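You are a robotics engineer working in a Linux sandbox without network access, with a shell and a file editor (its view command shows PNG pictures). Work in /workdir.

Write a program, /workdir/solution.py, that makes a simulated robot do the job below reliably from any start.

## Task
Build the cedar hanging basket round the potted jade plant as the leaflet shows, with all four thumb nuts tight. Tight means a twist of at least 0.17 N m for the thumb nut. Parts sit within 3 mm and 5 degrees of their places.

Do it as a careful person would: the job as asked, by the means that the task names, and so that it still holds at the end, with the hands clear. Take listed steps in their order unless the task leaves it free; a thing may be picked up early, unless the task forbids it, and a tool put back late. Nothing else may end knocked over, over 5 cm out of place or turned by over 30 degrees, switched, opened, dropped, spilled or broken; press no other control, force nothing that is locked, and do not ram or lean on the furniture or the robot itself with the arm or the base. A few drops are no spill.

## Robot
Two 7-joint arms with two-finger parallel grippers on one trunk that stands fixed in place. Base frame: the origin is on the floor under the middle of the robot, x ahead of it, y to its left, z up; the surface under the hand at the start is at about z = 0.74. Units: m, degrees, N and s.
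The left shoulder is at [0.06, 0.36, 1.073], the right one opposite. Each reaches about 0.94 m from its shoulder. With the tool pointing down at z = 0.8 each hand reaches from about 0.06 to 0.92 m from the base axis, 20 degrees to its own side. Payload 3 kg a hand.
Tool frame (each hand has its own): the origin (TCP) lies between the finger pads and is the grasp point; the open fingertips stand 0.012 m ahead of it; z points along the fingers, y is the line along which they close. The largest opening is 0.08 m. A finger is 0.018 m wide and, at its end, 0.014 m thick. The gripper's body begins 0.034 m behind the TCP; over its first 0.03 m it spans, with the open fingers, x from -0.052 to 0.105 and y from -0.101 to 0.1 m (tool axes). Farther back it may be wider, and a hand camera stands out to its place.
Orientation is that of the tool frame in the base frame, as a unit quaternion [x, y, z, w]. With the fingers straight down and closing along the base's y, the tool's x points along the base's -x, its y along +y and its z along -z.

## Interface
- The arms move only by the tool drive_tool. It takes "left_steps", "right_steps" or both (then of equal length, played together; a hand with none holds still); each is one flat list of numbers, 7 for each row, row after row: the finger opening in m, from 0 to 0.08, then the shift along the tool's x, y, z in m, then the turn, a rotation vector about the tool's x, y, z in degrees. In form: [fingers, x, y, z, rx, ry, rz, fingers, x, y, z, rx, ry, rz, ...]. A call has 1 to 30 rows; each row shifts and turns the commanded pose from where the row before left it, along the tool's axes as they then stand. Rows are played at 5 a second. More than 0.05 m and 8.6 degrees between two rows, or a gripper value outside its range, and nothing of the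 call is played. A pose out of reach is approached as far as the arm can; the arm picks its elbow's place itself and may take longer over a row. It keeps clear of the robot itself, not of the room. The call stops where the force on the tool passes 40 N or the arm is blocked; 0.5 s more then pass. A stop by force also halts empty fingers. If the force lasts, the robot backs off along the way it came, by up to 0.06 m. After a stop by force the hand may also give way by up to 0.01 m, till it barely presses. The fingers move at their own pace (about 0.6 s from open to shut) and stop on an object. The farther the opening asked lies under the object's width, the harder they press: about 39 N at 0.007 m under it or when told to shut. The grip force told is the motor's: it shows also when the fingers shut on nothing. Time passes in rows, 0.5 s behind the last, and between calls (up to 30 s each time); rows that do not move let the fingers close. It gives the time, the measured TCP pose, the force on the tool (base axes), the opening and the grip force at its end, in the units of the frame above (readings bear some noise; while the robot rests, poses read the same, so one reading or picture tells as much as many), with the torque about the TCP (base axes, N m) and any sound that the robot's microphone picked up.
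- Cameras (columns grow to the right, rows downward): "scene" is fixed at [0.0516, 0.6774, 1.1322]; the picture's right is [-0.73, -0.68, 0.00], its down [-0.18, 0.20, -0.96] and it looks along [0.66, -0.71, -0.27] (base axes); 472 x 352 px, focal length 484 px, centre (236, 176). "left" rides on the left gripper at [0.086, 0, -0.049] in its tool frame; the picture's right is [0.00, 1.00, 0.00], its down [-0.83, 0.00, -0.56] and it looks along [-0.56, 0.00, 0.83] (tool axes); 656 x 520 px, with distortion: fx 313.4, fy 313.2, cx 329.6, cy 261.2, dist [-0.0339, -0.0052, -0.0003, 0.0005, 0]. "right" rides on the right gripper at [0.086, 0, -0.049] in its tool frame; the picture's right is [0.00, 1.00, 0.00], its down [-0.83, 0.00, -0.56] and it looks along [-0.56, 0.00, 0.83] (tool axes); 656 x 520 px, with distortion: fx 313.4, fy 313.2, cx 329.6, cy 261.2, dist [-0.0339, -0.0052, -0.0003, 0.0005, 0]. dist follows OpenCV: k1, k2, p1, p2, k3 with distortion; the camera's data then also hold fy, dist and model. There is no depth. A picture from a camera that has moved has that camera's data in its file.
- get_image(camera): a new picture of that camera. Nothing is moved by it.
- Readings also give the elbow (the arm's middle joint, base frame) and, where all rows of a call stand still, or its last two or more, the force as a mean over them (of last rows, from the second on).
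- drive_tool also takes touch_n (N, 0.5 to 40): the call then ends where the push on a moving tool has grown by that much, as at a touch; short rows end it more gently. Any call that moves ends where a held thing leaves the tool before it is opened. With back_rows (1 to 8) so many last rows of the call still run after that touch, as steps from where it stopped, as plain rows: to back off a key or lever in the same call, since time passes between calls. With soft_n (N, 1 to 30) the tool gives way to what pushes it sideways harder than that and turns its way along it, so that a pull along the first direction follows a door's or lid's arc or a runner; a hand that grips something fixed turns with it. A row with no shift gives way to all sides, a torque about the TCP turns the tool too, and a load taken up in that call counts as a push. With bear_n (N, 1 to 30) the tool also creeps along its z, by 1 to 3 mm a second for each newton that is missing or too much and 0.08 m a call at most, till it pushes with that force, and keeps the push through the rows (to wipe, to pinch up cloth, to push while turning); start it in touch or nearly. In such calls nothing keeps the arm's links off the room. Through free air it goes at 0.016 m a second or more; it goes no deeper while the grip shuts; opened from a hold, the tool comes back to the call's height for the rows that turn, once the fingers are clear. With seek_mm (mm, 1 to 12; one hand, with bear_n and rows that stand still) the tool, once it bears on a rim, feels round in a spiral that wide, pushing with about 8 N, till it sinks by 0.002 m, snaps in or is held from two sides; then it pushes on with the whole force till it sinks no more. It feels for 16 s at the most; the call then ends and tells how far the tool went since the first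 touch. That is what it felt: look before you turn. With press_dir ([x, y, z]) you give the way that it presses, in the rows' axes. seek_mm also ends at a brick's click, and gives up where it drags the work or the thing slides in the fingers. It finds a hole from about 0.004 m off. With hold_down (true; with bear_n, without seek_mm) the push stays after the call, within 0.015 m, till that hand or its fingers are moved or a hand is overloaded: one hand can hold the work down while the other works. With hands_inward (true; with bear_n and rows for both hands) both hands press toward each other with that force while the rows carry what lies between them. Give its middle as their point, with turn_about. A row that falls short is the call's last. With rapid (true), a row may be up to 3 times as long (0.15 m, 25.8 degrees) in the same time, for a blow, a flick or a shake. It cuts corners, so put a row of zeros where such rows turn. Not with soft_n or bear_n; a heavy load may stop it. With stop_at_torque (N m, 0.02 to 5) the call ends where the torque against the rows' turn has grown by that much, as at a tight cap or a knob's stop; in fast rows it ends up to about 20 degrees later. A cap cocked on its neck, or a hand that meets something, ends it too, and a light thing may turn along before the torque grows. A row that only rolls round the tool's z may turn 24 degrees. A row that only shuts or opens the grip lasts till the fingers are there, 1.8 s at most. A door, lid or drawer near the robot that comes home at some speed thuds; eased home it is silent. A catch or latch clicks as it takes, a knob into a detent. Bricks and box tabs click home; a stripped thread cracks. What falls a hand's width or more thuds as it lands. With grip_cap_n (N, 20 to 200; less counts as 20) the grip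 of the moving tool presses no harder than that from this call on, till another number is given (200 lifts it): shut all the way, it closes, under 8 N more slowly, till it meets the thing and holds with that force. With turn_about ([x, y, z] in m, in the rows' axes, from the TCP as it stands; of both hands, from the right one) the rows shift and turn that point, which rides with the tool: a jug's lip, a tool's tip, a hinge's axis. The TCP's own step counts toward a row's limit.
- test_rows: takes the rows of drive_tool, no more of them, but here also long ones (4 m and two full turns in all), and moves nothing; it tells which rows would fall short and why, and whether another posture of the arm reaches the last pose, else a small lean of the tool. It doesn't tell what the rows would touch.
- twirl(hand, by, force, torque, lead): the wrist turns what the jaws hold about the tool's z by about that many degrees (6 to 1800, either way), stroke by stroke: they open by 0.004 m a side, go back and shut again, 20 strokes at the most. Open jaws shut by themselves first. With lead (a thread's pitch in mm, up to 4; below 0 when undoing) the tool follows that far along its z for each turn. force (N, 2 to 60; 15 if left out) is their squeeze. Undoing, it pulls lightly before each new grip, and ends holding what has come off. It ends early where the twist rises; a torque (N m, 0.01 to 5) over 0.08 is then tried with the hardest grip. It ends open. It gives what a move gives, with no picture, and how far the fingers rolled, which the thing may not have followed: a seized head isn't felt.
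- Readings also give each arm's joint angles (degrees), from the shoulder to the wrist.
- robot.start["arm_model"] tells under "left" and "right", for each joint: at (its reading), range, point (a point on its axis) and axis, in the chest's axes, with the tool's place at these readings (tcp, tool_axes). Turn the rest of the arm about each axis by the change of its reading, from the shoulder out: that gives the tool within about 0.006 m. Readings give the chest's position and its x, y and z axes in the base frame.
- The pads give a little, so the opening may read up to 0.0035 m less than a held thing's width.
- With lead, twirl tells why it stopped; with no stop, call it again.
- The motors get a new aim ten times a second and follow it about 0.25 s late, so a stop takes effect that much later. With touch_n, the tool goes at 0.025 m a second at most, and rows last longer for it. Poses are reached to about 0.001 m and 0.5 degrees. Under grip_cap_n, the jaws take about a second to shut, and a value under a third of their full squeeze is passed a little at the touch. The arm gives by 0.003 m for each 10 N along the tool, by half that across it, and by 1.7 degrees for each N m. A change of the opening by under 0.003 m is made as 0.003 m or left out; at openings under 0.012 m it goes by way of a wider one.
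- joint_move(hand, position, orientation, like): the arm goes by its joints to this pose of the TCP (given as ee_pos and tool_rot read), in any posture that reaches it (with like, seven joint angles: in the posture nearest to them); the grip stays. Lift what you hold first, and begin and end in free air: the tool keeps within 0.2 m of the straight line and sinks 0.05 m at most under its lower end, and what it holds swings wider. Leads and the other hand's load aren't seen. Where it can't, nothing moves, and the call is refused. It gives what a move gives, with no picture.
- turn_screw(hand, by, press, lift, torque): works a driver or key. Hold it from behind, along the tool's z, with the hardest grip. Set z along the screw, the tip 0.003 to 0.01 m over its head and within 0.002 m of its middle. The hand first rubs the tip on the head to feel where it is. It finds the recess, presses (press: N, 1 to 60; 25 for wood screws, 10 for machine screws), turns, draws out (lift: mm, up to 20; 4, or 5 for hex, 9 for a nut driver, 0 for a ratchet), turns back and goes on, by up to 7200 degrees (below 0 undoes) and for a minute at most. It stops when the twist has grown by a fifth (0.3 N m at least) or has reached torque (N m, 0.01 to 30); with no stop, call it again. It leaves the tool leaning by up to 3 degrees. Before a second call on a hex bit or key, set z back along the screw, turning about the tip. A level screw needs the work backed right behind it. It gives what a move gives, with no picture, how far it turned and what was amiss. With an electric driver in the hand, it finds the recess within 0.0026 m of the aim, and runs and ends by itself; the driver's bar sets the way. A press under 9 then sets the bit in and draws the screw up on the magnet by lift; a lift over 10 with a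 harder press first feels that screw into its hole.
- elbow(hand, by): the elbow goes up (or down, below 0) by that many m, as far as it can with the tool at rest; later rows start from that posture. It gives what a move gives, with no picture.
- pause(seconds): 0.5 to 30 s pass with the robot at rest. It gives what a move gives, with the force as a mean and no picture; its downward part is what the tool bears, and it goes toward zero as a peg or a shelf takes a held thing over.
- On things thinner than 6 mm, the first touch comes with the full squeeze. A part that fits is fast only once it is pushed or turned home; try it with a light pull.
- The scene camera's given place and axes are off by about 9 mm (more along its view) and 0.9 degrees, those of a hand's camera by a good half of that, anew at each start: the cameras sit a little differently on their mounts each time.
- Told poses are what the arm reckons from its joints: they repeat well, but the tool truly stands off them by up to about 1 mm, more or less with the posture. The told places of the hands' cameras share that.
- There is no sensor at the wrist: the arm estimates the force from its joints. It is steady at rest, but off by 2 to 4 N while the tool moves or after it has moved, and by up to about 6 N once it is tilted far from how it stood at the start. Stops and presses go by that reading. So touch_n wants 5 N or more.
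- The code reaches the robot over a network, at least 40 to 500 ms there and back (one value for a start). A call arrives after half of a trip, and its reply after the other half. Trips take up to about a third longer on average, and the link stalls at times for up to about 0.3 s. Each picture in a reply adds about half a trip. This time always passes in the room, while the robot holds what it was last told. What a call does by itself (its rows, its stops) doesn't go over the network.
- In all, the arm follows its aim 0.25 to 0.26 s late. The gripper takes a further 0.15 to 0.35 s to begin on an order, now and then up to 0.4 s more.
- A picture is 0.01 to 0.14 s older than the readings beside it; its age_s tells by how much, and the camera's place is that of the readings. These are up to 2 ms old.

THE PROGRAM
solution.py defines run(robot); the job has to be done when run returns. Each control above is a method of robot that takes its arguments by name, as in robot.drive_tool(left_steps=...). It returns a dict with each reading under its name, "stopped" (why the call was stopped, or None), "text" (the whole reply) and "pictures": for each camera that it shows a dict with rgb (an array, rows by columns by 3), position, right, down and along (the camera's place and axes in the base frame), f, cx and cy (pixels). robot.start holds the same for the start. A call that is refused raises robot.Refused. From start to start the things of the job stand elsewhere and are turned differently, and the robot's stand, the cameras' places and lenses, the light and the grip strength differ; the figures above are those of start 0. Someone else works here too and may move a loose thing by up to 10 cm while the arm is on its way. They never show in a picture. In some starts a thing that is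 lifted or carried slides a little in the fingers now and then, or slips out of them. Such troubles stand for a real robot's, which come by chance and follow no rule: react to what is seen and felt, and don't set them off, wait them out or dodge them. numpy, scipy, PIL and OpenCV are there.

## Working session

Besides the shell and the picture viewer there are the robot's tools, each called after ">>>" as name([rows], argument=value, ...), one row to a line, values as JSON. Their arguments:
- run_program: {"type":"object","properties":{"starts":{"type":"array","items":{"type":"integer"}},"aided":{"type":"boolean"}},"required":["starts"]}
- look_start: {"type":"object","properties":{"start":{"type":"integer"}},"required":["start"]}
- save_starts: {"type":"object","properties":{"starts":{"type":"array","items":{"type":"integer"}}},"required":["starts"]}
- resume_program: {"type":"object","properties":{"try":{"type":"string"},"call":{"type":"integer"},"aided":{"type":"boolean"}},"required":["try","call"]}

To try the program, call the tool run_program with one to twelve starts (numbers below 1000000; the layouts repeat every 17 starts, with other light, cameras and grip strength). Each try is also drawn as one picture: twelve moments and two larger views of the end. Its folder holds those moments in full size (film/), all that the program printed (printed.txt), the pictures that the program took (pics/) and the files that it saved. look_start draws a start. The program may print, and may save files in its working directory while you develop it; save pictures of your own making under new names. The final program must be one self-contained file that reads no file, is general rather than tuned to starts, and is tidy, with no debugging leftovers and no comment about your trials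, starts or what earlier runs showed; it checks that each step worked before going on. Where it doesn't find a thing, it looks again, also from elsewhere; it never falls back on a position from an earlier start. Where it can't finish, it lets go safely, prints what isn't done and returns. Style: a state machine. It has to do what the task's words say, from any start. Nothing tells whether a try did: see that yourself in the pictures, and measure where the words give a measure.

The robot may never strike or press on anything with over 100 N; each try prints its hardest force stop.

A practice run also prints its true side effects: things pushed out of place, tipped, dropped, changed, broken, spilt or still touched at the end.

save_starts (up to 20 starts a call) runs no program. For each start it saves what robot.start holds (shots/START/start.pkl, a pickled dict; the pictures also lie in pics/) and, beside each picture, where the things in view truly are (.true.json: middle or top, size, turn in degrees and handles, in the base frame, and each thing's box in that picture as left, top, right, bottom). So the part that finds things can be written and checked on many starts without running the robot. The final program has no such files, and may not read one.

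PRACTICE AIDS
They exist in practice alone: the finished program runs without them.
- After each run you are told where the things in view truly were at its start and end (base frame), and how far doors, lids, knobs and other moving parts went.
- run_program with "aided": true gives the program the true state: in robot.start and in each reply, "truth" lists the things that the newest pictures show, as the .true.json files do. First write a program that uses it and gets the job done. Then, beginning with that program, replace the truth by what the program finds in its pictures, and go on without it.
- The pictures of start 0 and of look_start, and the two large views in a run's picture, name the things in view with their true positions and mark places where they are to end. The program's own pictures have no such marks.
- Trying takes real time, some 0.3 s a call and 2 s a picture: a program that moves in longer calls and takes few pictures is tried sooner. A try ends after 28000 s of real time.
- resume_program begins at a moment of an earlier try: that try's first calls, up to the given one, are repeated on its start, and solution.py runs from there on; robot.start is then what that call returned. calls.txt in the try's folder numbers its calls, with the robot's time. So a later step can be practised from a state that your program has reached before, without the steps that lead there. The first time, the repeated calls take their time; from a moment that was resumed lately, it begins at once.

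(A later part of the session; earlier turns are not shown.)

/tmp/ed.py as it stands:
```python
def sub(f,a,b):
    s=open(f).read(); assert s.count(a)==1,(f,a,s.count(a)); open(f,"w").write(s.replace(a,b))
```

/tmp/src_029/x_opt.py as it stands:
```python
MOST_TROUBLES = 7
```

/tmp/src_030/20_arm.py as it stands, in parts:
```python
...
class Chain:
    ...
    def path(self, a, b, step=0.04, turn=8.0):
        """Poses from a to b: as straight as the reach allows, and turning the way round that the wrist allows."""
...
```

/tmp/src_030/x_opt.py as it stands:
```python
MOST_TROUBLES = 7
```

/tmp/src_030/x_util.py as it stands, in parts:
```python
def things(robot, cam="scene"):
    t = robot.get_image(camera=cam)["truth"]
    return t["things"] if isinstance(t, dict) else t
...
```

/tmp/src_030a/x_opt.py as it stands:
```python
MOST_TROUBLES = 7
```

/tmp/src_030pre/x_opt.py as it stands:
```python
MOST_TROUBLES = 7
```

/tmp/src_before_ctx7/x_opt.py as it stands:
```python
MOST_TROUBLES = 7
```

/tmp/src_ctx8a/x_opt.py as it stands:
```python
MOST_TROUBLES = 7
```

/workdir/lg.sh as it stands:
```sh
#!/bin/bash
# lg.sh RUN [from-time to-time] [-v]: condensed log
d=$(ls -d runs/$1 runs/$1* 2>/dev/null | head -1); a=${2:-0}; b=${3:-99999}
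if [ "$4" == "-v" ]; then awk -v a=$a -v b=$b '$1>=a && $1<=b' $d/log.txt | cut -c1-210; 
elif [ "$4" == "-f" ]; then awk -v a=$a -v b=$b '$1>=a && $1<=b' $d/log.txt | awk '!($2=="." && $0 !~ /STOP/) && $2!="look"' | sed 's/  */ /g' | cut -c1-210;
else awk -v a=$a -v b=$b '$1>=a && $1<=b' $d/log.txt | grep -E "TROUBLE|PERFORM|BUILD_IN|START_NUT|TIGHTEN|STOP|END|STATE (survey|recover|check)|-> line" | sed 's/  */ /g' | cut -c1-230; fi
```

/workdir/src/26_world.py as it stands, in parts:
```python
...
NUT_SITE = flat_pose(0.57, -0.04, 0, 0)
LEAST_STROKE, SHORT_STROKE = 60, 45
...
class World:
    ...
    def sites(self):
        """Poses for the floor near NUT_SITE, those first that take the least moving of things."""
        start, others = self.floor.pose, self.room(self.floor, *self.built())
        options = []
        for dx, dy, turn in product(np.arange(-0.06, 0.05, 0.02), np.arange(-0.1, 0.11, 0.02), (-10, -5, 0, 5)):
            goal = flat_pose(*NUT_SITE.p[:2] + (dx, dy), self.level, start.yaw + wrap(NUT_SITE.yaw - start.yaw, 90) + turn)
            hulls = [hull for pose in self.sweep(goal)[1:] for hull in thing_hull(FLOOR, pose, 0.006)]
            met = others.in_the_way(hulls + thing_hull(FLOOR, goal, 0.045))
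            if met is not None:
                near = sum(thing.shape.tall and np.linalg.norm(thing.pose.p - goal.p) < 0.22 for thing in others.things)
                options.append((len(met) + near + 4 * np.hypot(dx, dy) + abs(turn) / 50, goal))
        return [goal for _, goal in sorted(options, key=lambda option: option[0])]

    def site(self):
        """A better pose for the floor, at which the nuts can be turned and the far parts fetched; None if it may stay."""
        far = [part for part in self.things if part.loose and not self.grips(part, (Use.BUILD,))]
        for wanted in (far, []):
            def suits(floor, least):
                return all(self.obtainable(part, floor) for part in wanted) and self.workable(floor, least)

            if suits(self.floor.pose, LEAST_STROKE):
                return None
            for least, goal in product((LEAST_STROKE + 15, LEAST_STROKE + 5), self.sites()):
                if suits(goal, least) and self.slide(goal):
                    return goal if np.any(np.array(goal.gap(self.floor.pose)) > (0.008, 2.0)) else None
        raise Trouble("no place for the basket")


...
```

```bash
cd /workdir; cat > /tmp/e1.py <<'EOF'
import sys; sys.path.insert(0,'/tmp')
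from ed import sub
f="src/26_world.py"
sub(f,'''                options.append((len(met) + near + 4 * np.hypot(dx, dy) + abs(turn) / 50, goal))
''','''                options.append((len(met) + near + 4 * np.hypot(dx, dy) + 30 * max(0, -dx - 0.02) + abs(turn) / 50, goal))
''')
sub(f,'''        """Poses for the floor near NUT_SITE, those first that take the least moving of things."""
''','''        """Poses for the floor near NUT_SITE, those first that take the least moving of things and keep off the table's edge."""
''')
sub(f,"product((LEAST_STROKE + 15, LEAST_STROKE + 5), self.sites())","product((LEAST_STROKE + 10, LEAST_STROKE + 5), self.sites())")
EOF
python3 /tmp/e1.py; ./mk.sh; time python3 t_plan.py 014 | cut -c1-420
```

```text
{'slat': [4, 68, 0, 0, 42], 'nut': [54, 36, 0, 0, 0], 'plant': [2, 0, 0, 0, 0], 'hanger': [6, 28, 0, 0, 0]}
start35 18 moves, plan 4s: r:Bs(0.46,-0.04)>(0.39,-0.00) r:Bn(0.54,-0.24)>(0.42,-0.27) r:Bn(0.54,-0.12)>(0.39,-0.15) l:Bn(0.56,-0.06)>(0.48,0.03) [-95] r:Sf(0.72,-0.16)>(0.55,-0.14) r:*s(0.39,-0.00)>(0.47,-0.13) r:*s(0.65,0.10)>(0.63,-0.15) l:*s(0.46,0.21)>(0.56,-0.06) l:*s(0.71,0.14)>(0.54,-0.22) l:*s(0.76,0.11)>(0.47,-0.13) l:Rs(0.83,0.17)>(0.80,0.17) l:*s(0.80,0.17)>(0.63,-0.15) r:*p(0.57,-0.44)>(0.55,-0.14) r:*h(
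start36 17 moves, plan 3s: r:Bn(0.60,-0.06)>(0.54,0.09) [-90] r:Sf(0.75,-0.13)>(0.57,-0.14) l:*s(0.40,0.01)>(0.49,-0.14) r:*s(0.62,0.14)>(0.65,-0.14) l:*s(0.68,0.10)>(0.57,-0.06) l:*s(0.73,0.14)>(0.57,-0.22) l:*s(0.78,0.12)>(0.49,-0.14) l:Rs(0.84,0.14)>(0.77,0.15) l:Bs(0.77,0.15)>(0.69,0.06) r:*s(0.69,0.06)>(0.65,-0.14) r:*p(0.61,-0.46)>(0.57,-0.14) r:Ch(0.89,-0.45)>(0.81,-0.45) r:*h(0.81,-0.45)>(0.57,-0.14) <75> r:*
start37 17 moves, plan 4s: r:Cn(0.52,-0.21)>(0.39,-0.21) l:Bn(0.52,-0.09)>(0.42,-0.06) [85] r:Sf(0.71,-0.13)>(0.57,-0.12) l:*s(0.69,0.12)>(0.49,-0.11) r:*s(0.48,0.13)>(0.65,-0.13) l:*s(0.63,0.18)>(0.58,-0.04) l:*s(0.75,0.13)>(0.56,-0.20) l:Rs(0.79,0.10)>(0.76,0.11) l:*s(0.76,0.11)>(0.49,-0.11) l:Cs(0.83,0.13)>(0.69,0.06) r:*s(0.69,0.06)>(0.65,-0.13) r:*p(0.49,-0.34)>(0.57,-0.12) r:*h(0.78,-0.48)>(0.57,-0.12) <70> r:*
start38 17 moves, plan 4s: l:Bn(0.49,-0.07)>(0.48,0.03) l:Bn(0.55,-0.03)>(0.69,0.03) r:Bn(0.58,-0.20)>(0.42,-0.21) [-85] r:Sf(0.72,-0.16)>(0.57,-0.12) r:*s(0.39,0.07)>(0.49,-0.13) r:*s(0.51,0.12)>(0.65,-0.11) l:*s(0.61,0.09)>(0.56,-0.04) l:*s(0.71,0.17)>(0.58,-0.20) l:*s(0.78,0.15)>(0.49,-0.13) l:Rs(0.83,0.13)>(0.78,0.13) l:*s(0.78,0.13)>(0.65,-0.11) r:*p(0.60,-0.38)>(0.57,-0.12) r:*h(0.89,-0.41)>(0.57,-0.12) <70> r:
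start39 19 moves, plan 6s: r:Bs(0.42,0.01)>(0.45,0.15){3s} r:Bn(0.45,-0.11)>(0.39,-0.18) r:Bn(0.54,-0.15)>(0.45,-0.27) l:Bs(0.57,0.11)>(0.60,0.21) l:Bn(0.57,-0.21)>(0.39,-0.24) [90] r:Sf(0.71,-0.13)>(0.53,-0.04) r:*s(0.45,0.15)>(0.45,-0.04) l:*s(0.60,0.21)>(0.61,-0.04) l:*s(0.78,0.17)>(0.53,0.04) l:*s(0.69,0.11)>(0.53,-0.12) l:*s(0.73,0.14)>(0.61,-0.04) l:Rs(0.84,0.13)>(0.81,0.13) l:*s(0.81,0.13)>(0.45,-0.04) r:*p(0.
start40 15 moves, plan 3s: r:Bs(0.55,-0.15)>(0.60,-0.42) [-90] r:Sf(0.73,-0.13)>(0.55,-0.12) l:*s(0.59,0.13)>(0.47,-0.12) r:*s(0.44,0.13)>(0.63,-0.12) r:*s(0.60,-0.42)>(0.55,-0.20) l:*s(0.71,0.22)>(0.55,-0.04) l:*s(0.77,0.09)>(0.47,-0.12) l:Rs(0.84,0.16)>(0.81,0.16) l:*s(0.81,0.16)>(0.63,-0.12) r:*p(0.46,-0.35)>(0.55,-0.12) r:*h(0.78,-0.48)>(0.55,-0.12) <75> r:*n(0.66,-0.28)>(0.63,-0.20) <90> l:*n(0.65,0.22)>(0.63,-0
start41 18 moves, plan 4s: l:Bn(0.55,0.00)>(0.48,0.06) r:Bn(0.56,-0.20)>(0.45,-0.27) r:Bn(0.58,-0.15)>(0.39,-0.15) [-100] r:Sf(0.73,-0.10)>(0.55,-0.12) l:*s(0.57,0.13)>(0.47,-0.11) r:*s(0.62,0.12)>(0.63,-0.13) l:*s(0.68,0.15)>(0.56,-0.04) l:*s(0.73,0.12)>(0.54,-0.20) l:*s(0.79,0.13)>(0.47,-0.11) l:Rs(0.84,0.15)>(0.81,0.15) l:*s(0.81,0.15)>(0.63,-0.13) r:*p(0.63,-0.34)>(0.55,-0.12) r:Ch(0.91,-0.42)>(0.81,-0.42) r:*h(0
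start42 20 moves, plan 6s: r:Bs(0.52,-0.00)>(0.51,0.18) r:Bn(0.62,-0.20)>(0.69,-0.33) r:Bn(0.63,-0.09)>(0.39,-0.09) r:Bn(0.66,-0.27)>(0.78,-0.36) [-95] r:Sf(0.79,-0.18)>(0.55,-0.06) tidy r:Bs(0.77,-0.05)>(0.78,-0.21) r:*s(0.51,0.18)>(0.47,-0.05) l:*s(0.65,0.20)>(0.63,-0.07) r:*s(0.78,-0.21)>(0.54,-0.14) l:*s(0.75,0.10)>(0.56,0.02) l:Rs(0.83,0.17)>(0.80,0.17) l:*s(0.80,0.17)>(0.63,-0.07) l:Rs(0.90,0.09)>(0.80,0.09) l:
start49 21 moves, plan 6s: r:Bs(0.48,-0.03)>(0.39,0.15) r:Bp(0.52,-0.24)>(0.48,-0.36) l:Bs(0.62,0.10)>(0.51,0.24) r:Bn(0.64,-0.25)>(0.60,-0.33) r:Bn(0.64,-0.13)>(0.39,-0.12) l:Bs(0.71,0.09)>(0.69,0.21) [90] r:Sf(0.80,-0.18)>(0.55,0.00) r:*s(0.39,0.15)>(0.47,0.00) l:*s(0.69,0.21)>(0.63,0.00) l:*s(0.51,0.24)>(0.55,0.08) l:*s(0.77,0.12)>(0.55,-0.08) l:Rs(0.84,0.09)>(0.80,0.09) l:*s(0.80,0.09)>(0.63,0.00) l:Rs(0.89,0.09)
real	1m30.107s
user	1m29.130s
sys	0m0.143s
```

```bash
cd /workdir; cp -r src /tmp/src_031; echo "MOST_TROUBLES = 10" > src/x_opt.py; ./mk.sh src/x_opt.py
```

```text
(no output)
```

>>> run_program(starts=[1015,1016,1017,1019,1003,1004])

```text
start 1015: the program ran to its end; ended at 1669 s after 666 calls; force stops 0; side effects: none; picture: runs/031_start1015/film.png
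truly, at the start (base frame, m): basket floor middle [0.75, -0.13, 0.793], turned -90.0 degrees; cedar slat middle [0.592, 0.176, 0.75], turned -89.0 degrees; cedar slat middle [0.46, 0.184, 0.75], turned -62.0 degrees; cedar slat middle [0.594, 0.016, 0.75], turned -2.0 degrees; cedar slat middle [0.73, 0.148, 0.75], turned -81.0 degrees; cedar slat middle [0.794, 0.133, 0.75], turned -89.0 degrees; cedar slat middle [0.849, 0.168, 0.75], turned -84.0 degrees; potted jade plant middle [0.536, -0.237, 0.818], turned -34.0 degrees; basket hanger middle [0.752, -0.417, 0.862], turned 9.0 degrees; thumb nut middle [0.675, 0.202, 0.748], turned 10.0 degrees; thumb nut middle [0.6, -0.052, 0.748], turned -22.0 degrees; thumb nut middle [0.43, -0.304, 0.748], turned 157.0 degrees; thumb nut middle [0.797, -0.274, 0.748], turned 30.0 degrees; young elephant ear middle [0.59, 0.461, 0.872], turned 0.0 degrees; young money tree middle [0.705, 0.46, 0.856], turned 0.0 degrees; moss pole middle [0.645, 0.588, 0.857], turned -90.0 degrees
truly, at the end (base frame, m): basket floor middle [0.53, -0.139, 0.793], turned -97.0 degrees; cedar slat middle [0.54, -0.06, 0.802], turned -7.0 degrees; cedar slat middle [0.61, -0.148, 0.782], turned -97.0 degrees; cedar slat middle [0.451, -0.129, 0.782], turned -97.0 degrees; cedar slat middle [0.521, -0.218, 0.802], turned 174.0 degrees; cedar slat middle [0.451, -0.13, 0.822], turned -97.0 degrees; cedar slat middle [0.609, -0.147, 0.822], turned 84.0 degrees; potted jade plant middle [0.53, -0.141, 0.83], turned -95.0 degrees; basket hanger middle [0.531, -0.14, 0.953], turned 83.0 degrees; thumb nut middle [0.46, -0.05, 0.843], turned -23.0 degrees; thumb nut middle [0.619, -0.069, 0.843], turned -52.0 degrees; thumb nut middle [0.6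, -0.228, 0.843], turned 133.0 degrees; thumb nut middle [0.441, -0.209, 0.843], turned 4.0 degrees; moss pole middle [0.645, 0.588, 0.857], turned -90.0 degrees; watering stake middle [0.585, 0.588, 0.808], turned -90.0 degrees; young elephant ear middle [0.59, 0.461, 0.872], turned 0.0 degrees
Trouble (put the nuts on and tighten them): the nut does not sit on its rod

start 1016: the program ran to its end; ended at 1943 s after 808 calls; force stops 0; side effects: none; picture: runs/031_start1016/film.png
truly, at the start (base frame, m): basket floor middle [0.724, -0.097, 0.793], turned 88.0 degrees; cedar slat middle [0.461, 0.159, 0.75], turned -138.0 degrees; cedar slat middle [0.617, 0.169, 0.75], turned -94.0 degrees; cedar slat middle [0.675, 0.21, 0.75], turned -100.0 degrees; cedar slat middle [0.743, 0.158, 0.75], turned -90.0 degrees; cedar slat middle [0.791, 0.129, 0.75], turned -87.0 degrees; cedar slat middle [0.843, 0.122, 0.75], turned -90.0 degrees; potted jade plant middle [0.489, -0.395, 0.818], turned -113.0 degrees; basket hanger middle [0.747, -0.452, 0.862], turned 90.0 degrees; thumb nut middle [0.575, -0.104, 0.748], turned 52.0 degrees; thumb nut middle [0.447, -0.022, 0.748], turned -161.0 degrees; thumb nut middle [0.514, -0.158, 0.748], turned -90.0 degrees; thumb nut middle [0.652, -0.24, 0.748], turned 134.0 degrees; young elephant ear middle [0.59, 0.461, 0.872], turned 0.0 degrees; young money tree middle [0.705, 0.46, 0.856], turned 0.0 degrees; nursery pack middle [0.705, 0.47, 0.777], turned -90.0 degrees
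truly, at the end (base frame, m): basket floor middle [0.531, -0.077, 0.793], turned 84.0 degrees; cedar slat middle [0.451, -0.07, 0.782], turned -96.0 degrees; cedar slat middle [0.611, -0.084, 0.782], turned -95.0 degrees; cedar slat middle [0.539, 0.003, 0.802], turned 174.0 degrees; cedar slat middle [0.523, -0.157, 0.802], turned 174.0 degrees; cedar slat middle [0.612, -0.085, 0.822], turned -96.0 degrees; cedar slat middle [0.452, -0.07, 0.822], turned -96.0 degrees; potted jade plant middle [0.533, -0.077, 0.83], turned -95.0 degrees; basket hanger middle [0.532, -0.078, 0.953], turned 84.0 degrees; thumb nut middle [0.619, -0.006, 0.843], turned 5.0 degrees; thumb nut middle [0.46, 0.01, 0.843], turned 180.0 degrees; thumb nut middle [0.444, -0.149, 0.843], turned -142.0 degrees; thumb nut middle [0.603, -0.165, 0.843], turned 96.0 degrees; young elephant ear middle [0.59, 0.461, 0.872], turned 0.0 degrees; young money tree middle [0.705, 0.46, 0.856], turned 0.0 degrees; nursery pack middle [0.705, 0.47, 0.777], turned -90.0 degrees
Trouble (stack the slats): the slat is not where it should be
Trouble (put the nuts on and tighten them): the nut is not where it should be
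Trouble (put the nuts on and tighten them): the nut is not where it should be
Not done: 1 x slat not seen in its place
Not done: 1 x plant not seen in its place

start 1017: the program ran to its end; ended at 975 s after 578 calls; force stops 0; side effects: none; picture: runs/031_start1017/film.png
truly, at the start (base frame, m): basket floor middle [0.737, -0.086, 0.793], turned -88.0 degrees; cedar slat middle [0.42, 0.218, 0.75], turned -137.0 degrees; cedar slat middle [0.598, 0.002, 0.75], turned 91.0 degrees; cedar slat middle [0.681, 0.156, 0.75], turned -88.0 degrees; cedar slat middle [0.726, 0.22, 0.75], turned -89.0 degrees; cedar slat middle [0.779, 0.144, 0.75], turned -95.0 degrees; cedar slat middle [0.848, 0.142, 0.75], turned -87.0 degrees; potted jade plant middle [0.491, -0.201, 0.818], turned 76.0 degrees; basket hanger middle [0.768, -0.384, 0.862], turned -128.0 degrees; thumb nut middle [0.538, -0.062, 0.748], turned -152.0 degrees; thumb nut middle [0.502, -0.003, 0.748], turned 31.0 degrees; thumb nut middle [0.461, 0.059, 0.748], turned -81.0 degrees; thumb nut middle [0.454, 0.003, 0.748], turned 167.0 degrees; young elephant ear middle [0.59, 0.511, 0.872], turned 0.0 degrees
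truly, at the end (base frame, m): basket floor middle [0.552, -0.101, 0.793], turned -89.0 degrees; cedar slat middle [0.55, -0.021, 0.802], turned -179.0 degrees; cedar slat middle [0.472, -0.102, 0.782], turned 91.0 degrees; cedar slat middle [0.632, -0.1, 0.782], turned -89.0 degrees; cedar slat middle [0.553, -0.181, 0.802], turned -179.0 degrees; cedar slat middle [0.472, -0.101, 0.822], turned -89.0 degrees; cedar slat middle [0.632, -0.1, 0.822], turned -89.0 degrees; potted jade plant middle [0.553, -0.101, 0.83], turned 91.0 degrees; basket hanger middle [0.552, -0.101, 0.953], turned -89.0 degrees; thumb nut middle [0.477, -0.183, 0.851], turned -107.0 degrees; thumb nut middle [0.539, 0.061, 0.748], turned 31.0 degrees; thumb nut middle [0.461, 0.059, 0.748], turned -81.0 degrees; thumb nut middle [0.388, 0.001, 0.748], turned 166.0 degrees; moss pole middle [0.645, 0.638, 0.857], turned -90.0 degrees; watering stake middle [0.585, 0.638, 0.808], turned -90.0 degrees; young elephant ear middle [0.59, 0.511, 0.872], turned 0.0 degrees
Trouble (bring the basket's floor within reach): the right hand was stopped: stopped in row 11 (right hand): the arm was blocked (forearm on something outside); the commanded pose is now the measured one
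Trouble (free the hands): the right hand was stopped: stopped in row 2 (right hand): the arm was blocked (forearm on something outside); the commanded pose is now the measured one
Trouble (free the hands): the right hand was stopped: stopped in row 2 (right hand): the arm was blocked (forearm on something outside); the commanded pose is now the measured one
Trouble (free the hands): the right hand was stopped: stopped in row 3 (right hand): the arm was blocked (forearm on something outside); the commanded pose is now the measured one
Trouble (put the nuts on and tighten them): the right hand was stopped: stopped in row 13 (right hand): the arm was blocked (forearm on something outside); the commanded pose is now the measured one
Trouble (free the hands): there is no room to put the nut down
Trouble (put the nuts on and tighten them): the nut lies otherwise than was thought
Trouble (turn fallen parts the right way up): no way to turn the nut the right way up
Trouble (turn fallen parts the right way up): no way to turn the nut the right way up
Trouble (turn fallen parts the right way up): no way to turn the nut the right way up
Not done: 4 x nut not built in
Not done: 4 x nut not tight

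start 1019: the program ran to its end; ended at 2281 s after 1029 calls; force stops 0; side effects: none; picture: runs/031_start1019/film.png
truly, at the start (base frame, m): basket floor middle [0.756, -0.065, 0.793], turned -87.0 degrees; cedar slat middle [0.472, 0.238, 0.75], turned 38.0 degrees; cedar slat middle [0.621, 0.198, 0.75], turned -85.0 degrees; cedar slat middle [0.681, 0.212, 0.75], turned -96.0 degrees; cedar slat middle [0.731, 0.185, 0.75], turned -88.0 degrees; cedar slat middle [0.77, 0.294, 0.75], turned 92.0 degrees; cedar slat middle [0.844, 0.191, 0.75], turned -82.0 degrees; potted jade plant middle [0.46, -0.141, 0.818], turned -51.0 degrees; basket hanger middle [0.783, -0.342, 0.862], turned -176.0 degrees; thumb nut middle [0.596, -0.03, 0.748], turned 135.0 degrees; thumb nut middle [0.617, 0.028, 0.748], turned -106.0 degrees; thumb nut middle [0.524, -0.025, 0.748], turned -17.0 degrees; thumb nut middle [0.544, -0.251, 0.748], turned -113.0 degrees; young elephant ear middle [0.59, 0.511, 0.872], turned 0.0 degrees; young money tree middle [0.705, 0.51, 0.856], turned 0.0 degrees; nursery pack middle [0.705, 0.52, 0.777], turned -90.0 degrees
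truly, at the end (base frame, m): basket floor middle [0.545, -0.059, 0.793], turned -98.0 degrees; cedar slat middle [0.466, -0.047, 0.782], turned 83.0 degrees; cedar slat middle [0.624, -0.069, 0.782], turned -97.0 degrees; cedar slat middle [0.556, 0.021, 0.802], turned -8.0 degrees; cedar slat middle [0.535, -0.138, 0.802], turned 172.0 degrees; cedar slat middle [0.625, -0.069, 0.822], turned 83.0 degrees; cedar slat middle [0.467, -0.048, 0.822], turned 82.0 degrees; potted jade plant middle [0.545, -0.06, 0.83], turned -96.0 degrees; basket hanger middle [0.546, -0.059, 0.953], turned -97.0 degrees; thumb nut middle [0.477, 0.031, 0.843], turned 114.0 degrees; thumb nut middle [0.455, -0.127, 0.843], turned -140.0 degrees; thumb nut middle [0.635, 0.01, 0.843], turned -68.0 degrees; thumb nut middle [0.614, -0.149, 0.843], turned -137.0 degrees; young elephant ear middle [0.59, 0.511, 0.872], turned 0.0 degrees; young money tree middle [0.705, 0.51, 0.856], turned 0.0 degrees; nursery pack middle [0.705, 0.52, 0.777], turned -90.0 degrees
Trouble (bring the basket's floor within reach): the plant is not where it should be
Trouble (stack the slats): the left hand was stopped: stopped in row 8 (left hand): the held thing left the tool; the commanded pose is now the measured one
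Trouble (set the plant in the ring): the hand met something on its way to the plant
Trouble (set the plant in the ring): the hand met something on its way to the plant
Trouble (set the plant in the ring): the hand met something on its way to the plant
Trouble (set the plant in the ring): the hand met something on its way to the plant
Trouble (set the plant in the ring): the hand met something on its way to the plant
Trouble (put the nuts on and tighten them): the left hand was stopped: stopped in row 5 (left hand): the held thing left the tool; the commanded pose is now the measured one

start 1003: the program ran to its end; ended at 1808 s after 642 calls; force stops 0; side effects: none; picture: runs/031_start1003/film.png
truly, at the start (base frame, m): basket floor middle [0.718, -0.114, 0.793], turned 3.0 degrees; cedar slat middle [0.529, 0.09, 0.75], turned -86.0 degrees; cedar slat middle [0.611, 0.162, 0.75], turned -102.0 degrees; cedar slat middle [0.678, 0.122, 0.75], turned -91.0 degrees; cedar slat middle [0.718, 0.131, 0.75], turned -89.0 degrees; cedar slat middle [0.767, 0.15, 0.75], turned -83.0 degrees; cedar slat middle [0.818, 0.152, 0.75], turned -89.0 degrees; potted jade plant middle [0.654, -0.299, 0.818], turned -93.0 degrees; basket hanger middle [0.881, -0.422, 0.862], turned -178.0 degrees; thumb nut middle [0.456, 0.113, 0.748], turned 46.0 degrees; thumb nut middle [0.582, -0.051, 0.748], turned -173.0 degrees; thumb nut middle [0.525, -0.182, 0.748], turned 112.0 degrees; thumb nut middle [0.536, -0.289, 0.748], turned 25.0 degrees; young elephant ear middle [0.59, 0.461, 0.872], turned 0.0 degrees; young money tree middle [0.705, 0.46, 0.856], turned 0.0 degrees; moss pole middle [0.645, 0.588, 0.857], turned -90.0 degrees
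truly, at the end (base frame, m): basket floor middle [0.525, -0.098, 0.793], turned 2.0 degrees; cedar slat middle [0.528, -0.177, 0.782], turned -178.0 degrees; cedar slat middle [0.522, -0.017, 0.782], turned -178.0 degrees; cedar slat middle [0.445, -0.101, 0.802], turned -88.0 degrees; cedar slat middle [0.521, -0.017, 0.822], turned -178.0 degrees; cedar slat middle [0.605, -0.094, 0.802], turned -88.0 degrees; cedar slat middle [0.528, -0.177, 0.822], turned -178.0 degrees; potted jade plant middle [0.525, -0.097, 0.83], turned 5.0 degrees; basket hanger middle [0.526, -0.098, 0.953], turned -178.0 degrees; thumb nut middle [0.442, -0.02, 0.843], turned 20.0 degrees; thumb nut middle [0.602, -0.015, 0.843], turned 142.0 degrees; thumb nut middle [0.447, -0.18, 0.843], turned 93.0 degrees; thumb nut middle [0.607, -0.175, 0.843], turned -4.0 degrees; young elephant ear middle [0.59, 0.461, 0.872], turned 0.0 degrees; young money tree middle [0.705, 0.46, 0.856], turned 0.0 degrees; cane block middle [0.615, 0.588, 0.759], turned -90.0 degrees

start 1004: the program ran to its end; ended at 1540 s after 635 calls; force stops 0; side effects: none; picture: runs/031_start1004/film.png
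truly, at the start (base frame, m): basket floor middle [0.721, -0.157, 0.793], turned -85.0 degrees; cedar slat middle [0.463, 0.208, 0.75], turned 103.0 degrees; cedar slat middle [0.653, 0.098, 0.75], turned 95.0 degrees; cedar slat middle [0.457, -0.036, 0.75], turned 95.0 degrees; cedar slat middle [0.712, 0.136, 0.75], turned -86.0 degrees; cedar slat middle [0.759, 0.108, 0.75], turned 91.0 degrees; cedar slat middle [0.83, 0.168, 0.75], turned -89.0 degrees; potted jade plant middle [0.572, -0.443, 0.818], turned -15.0 degrees; basket hanger middle [0.852, -0.456, 0.862], turned -38.0 degrees; thumb nut middle [0.536, -0.237, 0.748], turned 29.0 degrees; thumb nut middle [0.559, 0.052, 0.748], turned -101.0 degrees; thumb nut middle [0.54, -0.117, 0.748], turned 115.0 degrees; thumb nut middle [0.561, -0.064, 0.748], turned 5.0 degrees; young elephant ear middle [0.59, 0.461, 0.872], turned 0.0 degrees; young money tree middle [0.705, 0.46, 0.856], turned 0.0 degrees; leaflet middle [0.983, 0.017, 0.873], turned -95.0 degrees
truly, at the end (base frame, m): basket floor middle [0.55, -0.141, 0.793], turned -100.0 degrees; cedar slat middle [0.562, -0.062, 0.802], turned 171.0 degrees; cedar slat middle [0.628, -0.154, 0.782], turned 80.0 degrees; cedar slat middle [0.47, -0.129, 0.782], turned 81.0 degrees; cedar slat middle [0.536, -0.221, 0.802], turned 170.0 degrees; cedar slat middle [0.471, -0.129, 0.822], turned 81.0 degrees; cedar slat middle [0.628, -0.154, 0.822], turned -100.0 degrees; potted jade plant middle [0.55, -0.143, 0.83], turned -98.0 degrees; basket hanger middle [0.551, -0.143, 0.954], turned -100.0 degrees; thumb nut middle [0.615, -0.234, 0.843], turned 65.0 degrees; thumb nut middle [0.642, -0.076, 0.843], turned -96.0 degrees; thumb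 nut middle [0.458, -0.207, 0.843], turned 100.0 degrees; thumb nut middle [0.484, -0.049, 0.843], turned 23.0 degrees; moss pole middle [0.645, 0.588, 0.857], turned -90.0 degrees; young elephant ear middle [0.59, 0.461, 0.872], turned 0.0 degrees; young money tree middle [0.705, 0.46, 0.856], turned 0.0 degrees
```

```bash
cd /workdir; ./lg.sh 031_start1017 | cut -c1-220
```

```text
 0.0 STATE survey call 0
 61.8 PERFORM left BUILD nut [0.4552 0.0029 0.7476] yaw 0 -> [ 0.39 -0. 0.7476] yaw 0 open 0.035
 104.2 . 53 l [ 0.3892 -0.0003 0.7559] yaw -60.1 tilt 14.5 F [0.7 0.4 0.8] Tz -0.03 w 0.0239 g21 q [ 38 30 7 144 -3 -8 -13] el 0.04 STOP stopped in row 5 (left hand): the force on the tool changed by as much as was asked
 107.5 PERFORM right BUILD plant [ 0.4906 -0.2014 0.7396] yaw -100 -> [ 0.48 -0.39 0.7396] yaw -100 open 0.040
 129.5 . 68 r [ 0.4799 -0.3896 0.87 ] yaw -10.6 tilt 0.8 F [ 0.1 -0.9 -1.3] Tz -0.05 w 0.0165 g21 q [ -9 2 5 152 -2 26 8] el -0.00 STOP stopped in row 5 (right hand): the force on the tool changed by as much as was asked
 133.1 PERFORM left BUILD nut [ 0.5023 -0.0037 0.7476] yaw 0 -> [0.54 0.06 0.7476] yaw 0 open 0.035
 160.0 PERFORM right BUILD nut [ 0.5379 -0.0623 0.7476] yaw 0 -> [ 0.39 -0.15 0.7476] yaw 0 open 0.035
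 182.8 . 102 r [ 0.3905 -0.1492 0.7573] yaw 40.2 tilt 14.8 F [-0.6 -1.5 4.1] Tz 0.06 w 0.0239 g21 q [ 31 25 -2 160 -11 -20 0] el -0.02 STOP stopped in row 5 (right hand): the force on the tool changed by as much as was a
 186.3 PERFORM left CARRY slat [0.5985 0.0021 0.7496] yaw 91 -> [0.6 0.15 0.7496] yaw 91 open 0.032
 191.5 . 106 r [ 0.469 -0.3345 0.9883] yaw 19.0 tilt 7.2 F [0.4 0.1 0.6] Tz 0.02 w 0.0349 g0 q [-126 32 126 154 -34 44 9] el -0.14 STOP stopped in row 11 (right hand): the arm was blocked (forearm on something outside); 
 191.5 TROUBLE the right hand was stopped: stopped in row 11 (right hand): the arm was blocked (forearm on something outside); the commanded pose is now the measured one | site:2358 perform:2028 take:1987 reach_for:1959 
 191.5 STATE recover call 106
 194.9 . 108 r [ 0.4677 -0.3335 1.0104] yaw 19.4 tilt 6.8 F [0.9 0.1 1.3] Tz -0.15 w 0.0428 g0 q [-129 33 131 152 -32 48 8] el -0.14 STOP stopped in row 2 (right hand): the arm was blocked (forearm on something outside);
 194.9 TROUBLE the right hand was stopped: stopped in row 2 (right hand): the arm was blocked (forearm on something outside); the commanded pose is now the measured one | recover:2399 free:2239 let_go:2002 go:1125
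 194.9 STATE recover call 108
 198.7 . 110 r [ 0.4663 -0.3325 1.0324] yaw 19.7 tilt 6.5 F [-0.5 -0.9 1.9] Tz -0.03 w 0.051 g0 q [-132 34 137 151 -29 52 6] el -0.13 STOP stopped in row 2 (right hand): the arm was blocked (forearm on something outside)
 198.7 TROUBLE the right hand was stopped: stopped in row 2 (right hand): the arm was blocked (forearm on something outside); the commanded pose is now the measured one | recover:2399 free:2239 let_go:2002 go:1125
 198.7 STATE recover call 110
 202.2 . 112 r [ 0.4663 -0.3315 1.0667] yaw 19.9 tilt 6.3 F [-1.2 -0.9 1.5] Tz 0.06 w 0.0589 g0 q [-135 35 141 148 -26 57 4] el -0.13 STOP stopped in row 3 (right hand): the arm was blocked (forearm on something outside)
 202.2 TROUBLE the right hand was stopped: stopped in row 3 (right hand): the arm was blocked (forearm on something outside); the commanded pose is now the measured one | recover:2399 free:2239 let_go:2002 go:1125
 202.2 STATE recover call 112
 202.2 STATE survey call 112
 280.8 PERFORM left CARRY slat [0.5986 0.0021 0.7496] yaw 91 -> [0.6 0.15 0.7496] yaw 91 open 0.032
 318.7 PERFORM right SLIDE floor [ 0.7387 -0.086 0.7396] yaw -88 -> [ 0.55 -0.1 0.7396] yaw -90 open 0.032
 344.4 BUILD_IN left BUILD slat [0.6006 0.1496 0.7496] yaw 91 -> [ 0.471 -0.0994 0.782 ] yaw 90 open 0.032
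 368.6 -> line_up [-0.04 -0.16 0. ]
 373.4 . 210 l [ 0.4724 -0.0943 0.8384] yaw -89.7 tilt 15.7 F [-1. 0.5 -3.2] Tz 0.03 w 0.0197 g21 q [ 31 38 22 101 -27 59 -22] el 0.06 STOP stopped in row 5 (left hand): the force on the tool changed by as much as was as
 378.0 . 214 l [ 0.4712 -0.094 0.834 ] yaw -89.7 tilt 21.1 F [-0.4 0.7 -2.8] Tz 0.05 w 0.0197 g21 q [ 34 40 20 96 -28 66 -22] el 0.05 STOP stopped in row 5 (left hand): the force on the tool changed by as much as was ask
 389.4 BUILD_IN left BUILD slat [0.6826 0.1558 0.7496] yaw 92 -> [ 0.632 -0.0998 0.782 ] yaw 90 open 0.025
 409.5 -> line_up [-0.04 0.03 0. ]
 421.3 BUILD_IN left BUILD slat [0.421 0.2181 0.7496] yaw 43 -> [ 0.5513 -0.0196 0.8013] yaw 1 open 0.032
 442.0 -> line_up [-0.13 -0.07 0. ]
 447.0 . 257 l [ 0.5575 -0.0214 0.8347] yaw -179.5 tilt 16.0 F [-0.6 0.6 0.3] Tz 0.08 w 0.0197 g21 q [ 18 32 20 116 -46 27 -106] el 0.05 STOP stopped in row 6 (left hand): the force on the tool changed by as much as was 
 457.9 BUILD_IN left BUILD slat [0.7274 0.2203 0.7496] yaw 91 -> [ 0.5539 -0.1801 0.8019] yaw 1 open 0.032
 481.8 -> line_up [-0.09 -0.1 0. ]
 493.2 BUILD_IN left BUILD slat [0.7805 0.1445 0.7496] yaw 85 -> [ 0.473 -0.1015 0.8219] yaw 91 open 0.032
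 514.5 -> line_up [-0.28 0.04 0. ]
 525.7 PERFORM left RAKE slat [0.8506 0.1428 0.7496] yaw 93 -> [0.8007 0.1404 0.7496] yaw 93 open 0.060
 541.8 BUILD_IN left BUILD slat [0.7984 0.1436 0.7501] yaw 86 -> [ 0.6329 -0.0988 0.8217] yaw 91 open 0.032
 563.4 -> line_up [-0.07 0.01 0. ]
 574.1 BUILD_IN right BUILD plant [ 0.4804 -0.39 0.7396] yaw -100 -> [ 0.5529 -0.0993 0.7511] yaw -89 open 0.040
 600.0 -> line_up [0.23 0.17 0. ]
 617.4 BUILD_IN right BUILD hanger [ 0.7675 -0.3851 0.7396] yaw 52 -> [ 0.5517 -0.1011 0.8319] yaw 91 open 0.030
 647.0 -> line_up [-0.07 -0.21 0. ]
 656.6 START_NUT right BUILD nut [ 0.3896 -0.1499 0.7476] yaw 0 -> [ 0.633 -0.1797 0.8441] yaw 136 open 0.035
 679.3 . 395 r [ 0.4751 -0.1821 0.8963] yaw 49.4 tilt 26.1 F [0.5 0.2 0.3] Tz -0.09 w 0.0245 g21 q [-77 52 82 151 -90 29 28] el -0.27 STOP stopped in row 13 (right hand): the arm was blocked (forearm on something outside
 679.3 TROUBLE the right hand was stopped: stopped in row 13 (right hand): the arm was blocked (forearm on something outside); the commanded pose is now the measured one | nuts:2385 start_nut:2169 line_up:2067 travel:191
 679.3 STATE recover call 395
 680.3 TROUBLE there is no room to put the nut down | recover:2399 free:2236 put_away:2248
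 680.3 STATE recover call 397
 684.3 . 400 r [ 0.4749 -0.1818 0.8628] yaw 49.4 tilt 26.1 F [-0.8 0.4 2.9] Tz -0.18 w 0.0245 g21 q [-72 53 74 149 -98 27 33] el -0.27 STOP stopped in row 9 (right hand): the force on the tool changed by as much as was a
 687.6 STATE survey call 402
 773.8 START_NUT right BUILD nut [ 0.4774 -0.1839 0.8498] yaw 50 -> [ 0.6328 -0.1796 0.8441] yaw 76 open 0.035
 785.0 TROUBLE the nut lies otherwise than was thought | nuts:2385 start_nut:2168 take:1987 reach_for:1964
 785.0 TROUBLE no way to turn the nut the right way up | upright:2351 toward_upright:1736
 785.0 STATE recover call 465
 788.7 STATE survey call 467
 873.9 TROUBLE no way to turn the nut the right way up | upright:2351 toward_upright:1736
 873.9 STATE recover call 523
 873.9 STATE survey call 523
 962.8 TROUBLE no way to turn the nut the right way up | upright:2351 toward_upright:1736
 975.1 END cpu 66
```

View /workdir/runs/031_start1017/film.png

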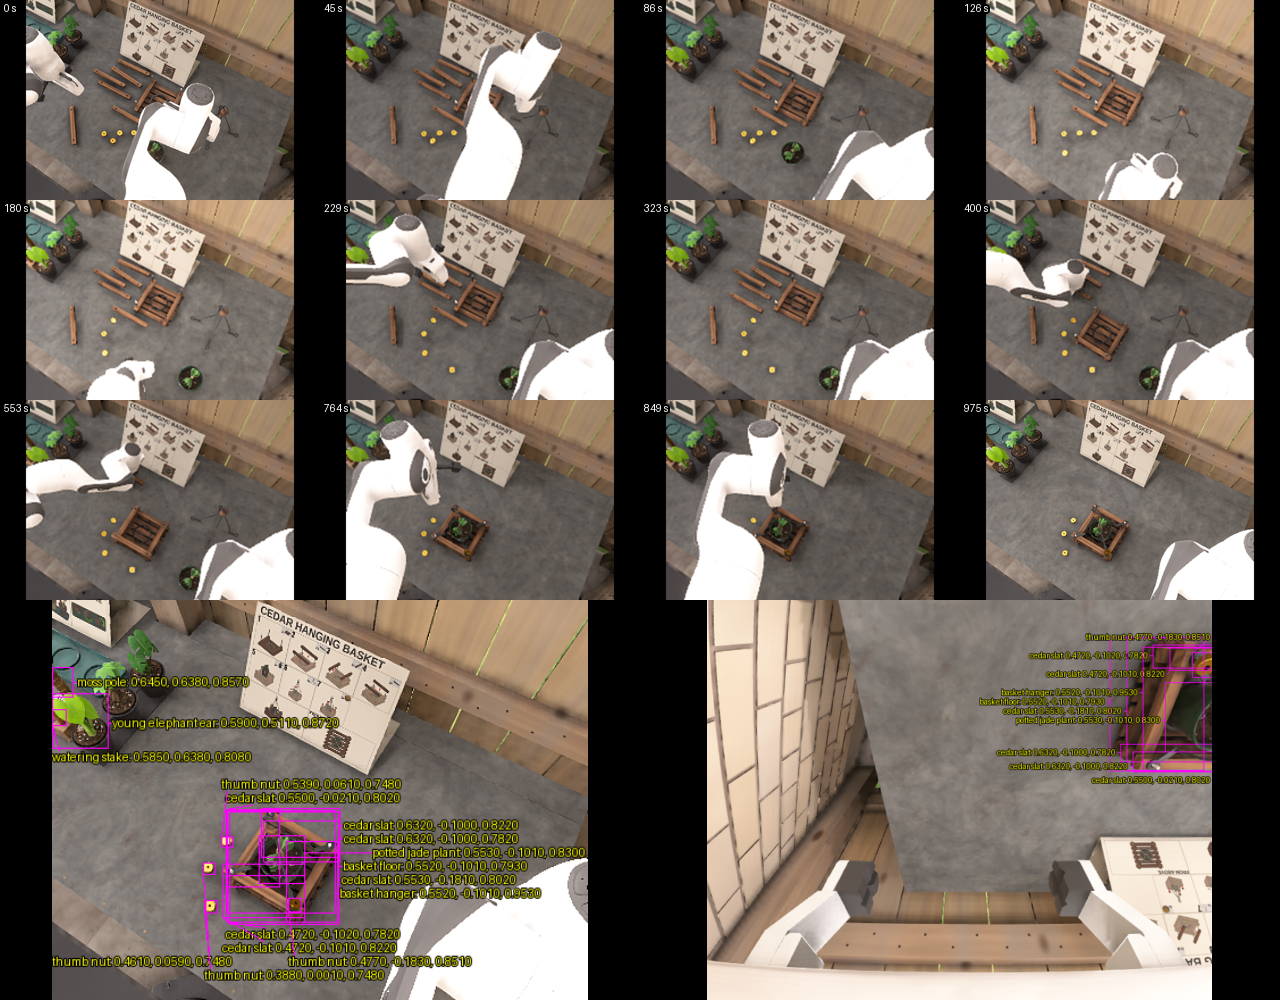

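```bash
cd /workdir; ./lg.sh 031_start1017 178 203 -v | grep -v " fit " | cut -c1-170; echo; ./lg.sh 031_start1017 656 690 -v | grep -v " fit " | cut -c1-170
```

```text
  179.7     . 99 r [ 0.3917 -0.1498  0.7771] yaw 40.1 tilt 14.3 F [ 1.2 -0.6  0.7] Tz 0.03 w 0.0239 g21 q [ 29  20  -1 162 -12 -16   0] el -0.02   
  179.7   look 37 right
  181.2     . 101 r [ 0.3903 -0.1495  0.7629] yaw 40.2 tilt 14.8 F [-1.2 -0.2  1.6] Tz 0.04 w 0.0239 g21 q [ 31  24  -2 161 -11 -19   0] el -0.02   
  182.8     . 102 r [ 0.3905 -0.1492  0.7573] yaw 40.2 tilt 14.8 F [-0.6 -1.5  4.1] Tz 0.06 w 0.0239 g21 q [ 31  25  -2 160 -11 -20   0] el -0.02 STOP stopped in row 5 (r
  184.7     . 103 r [ 0.3905 -0.1499  0.7773] yaw 40.1 tilt 14.8 F [-1.5  0.2  1.9] Tz -0.14 w 0.0349 g0 q [ 30  20  -2 162 -12 -17   0] el -0.02   
  186.3     . 104 r [ 0.3906 -0.1493  0.8171] yaw 40.2 tilt 14.8 F [-0.2 -0.2  0.8] Tz -0.19 w 0.0349 g0 q [ 23  10   4 164 -16  -9   3] el -0.02   
  186.3   look 38 right
  186.3 STATE site call 105
  186.3 PERFORM left CARRY slat [0.5985 0.0021 0.7496] yaw 91 -> [0.6    0.15   0.7496] yaw 91 open 0.032
  191.5     . 106 r [ 0.469  -0.3345  0.9883] yaw 19.0 tilt 7.2 F [0.4 0.1 0.6] Tz 0.02 w 0.0349 g0 q [-126   32  126  154  -34   44    9] el -0.14 STOP stopped in row 11
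  191.5 TROUBLE the right hand was stopped: stopped in row 11 (right hand): the arm was blocked (forearm on something outside); the commanded pose is now the measured one
  191.5 STATE recover call 106
  193.2     . 107 r [ 0.469  -0.3332  1.0075] yaw 19.2 tilt 7.1 F [-3.5  0.3 -0.3] Tz -0.10 w 0.0428 g0 q [-126   34  128  152  -34   48    9] el -0.15  {'the right forea
  194.9     . 108 r [ 0.4677 -0.3335  1.0104] yaw 19.4 tilt 6.8 F [0.9 0.1 1.3] Tz -0.15 w 0.0428 g0 q [-129   33  131  152  -32   48    8] el -0.14 STOP stopped in row 2
  194.9 TROUBLE the right hand was stopped: stopped in row 2 (right hand): the arm was blocked (forearm on something outside); the commanded pose is now the measured one 
  194.9 STATE recover call 108
  196.7     . 109 r [ 0.4676 -0.3318  1.0295] yaw 19.7 tilt 6.7 F [ 2.3 -0.5 -1.2] Tz -0.03 w 0.051 g0 q [-129   35  133  151  -32   52    8] el -0.14  {'the right forear
  198.7     . 110 r [ 0.4663 -0.3325  1.0324] yaw 19.7 tilt 6.5 F [-0.5 -0.9  1.9] Tz -0.03 w 0.051 g0 q [-132   34  137  151  -29   52    6] el -0.13 STOP stopped in row
  198.7 TROUBLE the right hand was stopped: stopped in row 2 (right hand): the arm was blocked (forearm on something outside); the commanded pose is now the measured one 
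  198.7 STATE recover call 110
  200.4     . 111 r [ 0.4658 -0.3314  1.0526] yaw 19.7 tilt 6.5 F [ 0.9 -0.2  0.3] Tz -0.09 w 0.0589 g0 q [-132   36  138  149  -28   56    6] el -0.13  {'hardest press o
  202.2     . 112 r [ 0.4663 -0.3315  1.0667] yaw 19.9 tilt 6.3 F [-1.2 -0.9  1.5] Tz 0.06 w 0.0589 g0 q [-135   35  141  148  -26   57    4] el -0.13 STOP stopped in row
  202.2 TROUBLE the right hand was stopped: stopped in row 3 (right hand): the arm was blocked (forearm on something outside); the commanded pose is now the measured one 
  202.2 STATE recover call 112
  202.2 STATE survey call 112

  656.6     . 383 r [ 0.5528 -0.1049  1.1243] yaw 90.5 tilt 1.4 F [ 0.1 -0.2  0.2] Tz -0.15 w 0.0297 g0 q [-104    1  131  112    1   69  -64] el -0.00  {'hardest press o
  656.6   look 129 right
  656.6 STATE hanger call 384
  656.6 STATE nuts call 384
  656.6 START_NUT right BUILD nut [ 0.3896 -0.1499  0.7476] yaw 0 -> [ 0.633  -0.1797  0.8441] yaw 136 open 0.035
  661.4     . 385 r [ 0.3896 -0.1492  0.9511] yaw 0.0 tilt 26.2 F [-0.7 -1.4  2.4] Tz -0.06 w 0.0347 g0 q [-124   22  152  164  -64   25   85] el -0.06  {'hardest press o
  662.3     . 386 r [ 0.3896 -0.1492  0.9512] yaw 0.0 tilt 26.2 F [-0.8 -1.2  2.5] Tz -0.07 w 0.0347 g0 q [-124   22  152  164  -64   25   85] el -0.06  {'hardest press o
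  665.7     . 387 r [ 0.389  -0.1501  0.8171] yaw -0.1 tilt 25.8 F [ 1.5 -0.5  2.4] Tz -0.01 w 0.0347 g0 q [ -59   54   78  158 -116   58  112] el -0.26  {'hardest press 
  665.7   look 130 right
  670.0     . 389 r [ 0.3898 -0.1494  0.7567] yaw 0.1 tilt 26.1 F [-0.5 -1.   2.3] Tz -0.01 w 0.0347 g0 q [ -55   68   67  155 -130   68  111] el -0.29  {'hardest press o
  670.0   look 131 right
  671.5     . 391 r [ 0.3904 -0.1495  0.7557] yaw 0.1 tilt 26.1 F [ 0.1 -0.9  1.3] Tz 0.03 w 0.0245 g21 q [ -54   68   67  155 -130   68  111] el -0.29  {'hardest press o
  673.7     . 392 r [ 0.3898 -0.15    0.7762] yaw 0.1 tilt 26.1 F [-1.5 -0.9  2.4] Tz -0.04 w 0.0245 g21 q [ -57   67   70  156 -126   68  110] el -0.29  {'hardest press 
  673.7   look 132 right
  673.7 LINE_UP 
  675.4     . 394 r [ 0.3901 -0.15    0.7763] yaw 0.1 tilt 26.1 F [-1.4  0.4  2.3] Tz -0.27 w 0.0245 g21 q [ -49   51   68  155 -122   55  118] el -0.24  {'hardest press 
  679.3     . 395 r [ 0.4751 -0.1821  0.8963] yaw 49.4 tilt 26.1 F [0.5 0.2 0.3] Tz -0.09 w 0.0245 g21 q [-77  52  82 151 -90  29  28] el -0.27 STOP stopped in row 13 (ri
  679.3 TROUBLE the right hand was stopped: stopped in row 13 (right hand): the arm was blocked (forearm on something outside); the commanded pose is now the measured one
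  679.3 STATE recover call 395
  680.3     . 396 r [ 0.4751 -0.1821  0.8964] yaw 49.4 tilt 26.1 F [ 0.8 -0.1  0.2] Tz -0.08 w 0.0245 g21 q [-77  52  82 151 -90  29  28] el -0.27  {'hardest press of bas
  680.3   look 133 right
  680.3 PUT_AWAY 
  680.3 TROUBLE there is no room to put the nut down | recover:2399 free:2236 put_away:2248
  680.3 STATE recover call 397
  681.8     . 398 r [ 0.4751 -0.1821  0.8964] yaw 49.4 tilt 26.1 F [0.5 0.  0.3] Tz -0.09 w 0.0245 g21 q [-77  52  82 151 -90  29  28] el -0.27  {'hardest press of base, 
  681.8   look 134 right
  684.3     . 400 r [ 0.4749 -0.1818  0.8628] yaw 49.4 tilt 26.1 F [-0.8  0.4  2.9] Tz -0.18 w 0.0245 g21 q [-72  53  74 149 -98  27  33] el -0.27 STOP stopped in row 9 (
  686.1     . 401 r [ 0.4753 -0.1824  0.8828] yaw 49.4 tilt 26.1 F [-0.8  0.5 -0.2] Tz -0.30 w 0.0325 g0 q [-75  51  78 150 -93  28  30] el -0.27  {'hardest press of base
  687.6     . 402 r [ 0.4748 -0.1822  0.9227] yaw 49.4 tilt 26.1 F [-0.1 -0.2  0.5] Tz -0.07 w 0.0325 g0 q [-81  50  88 152 -83  30  24] el -0.26  {'hardest press of base
  687.6 STATE survey call 402
```

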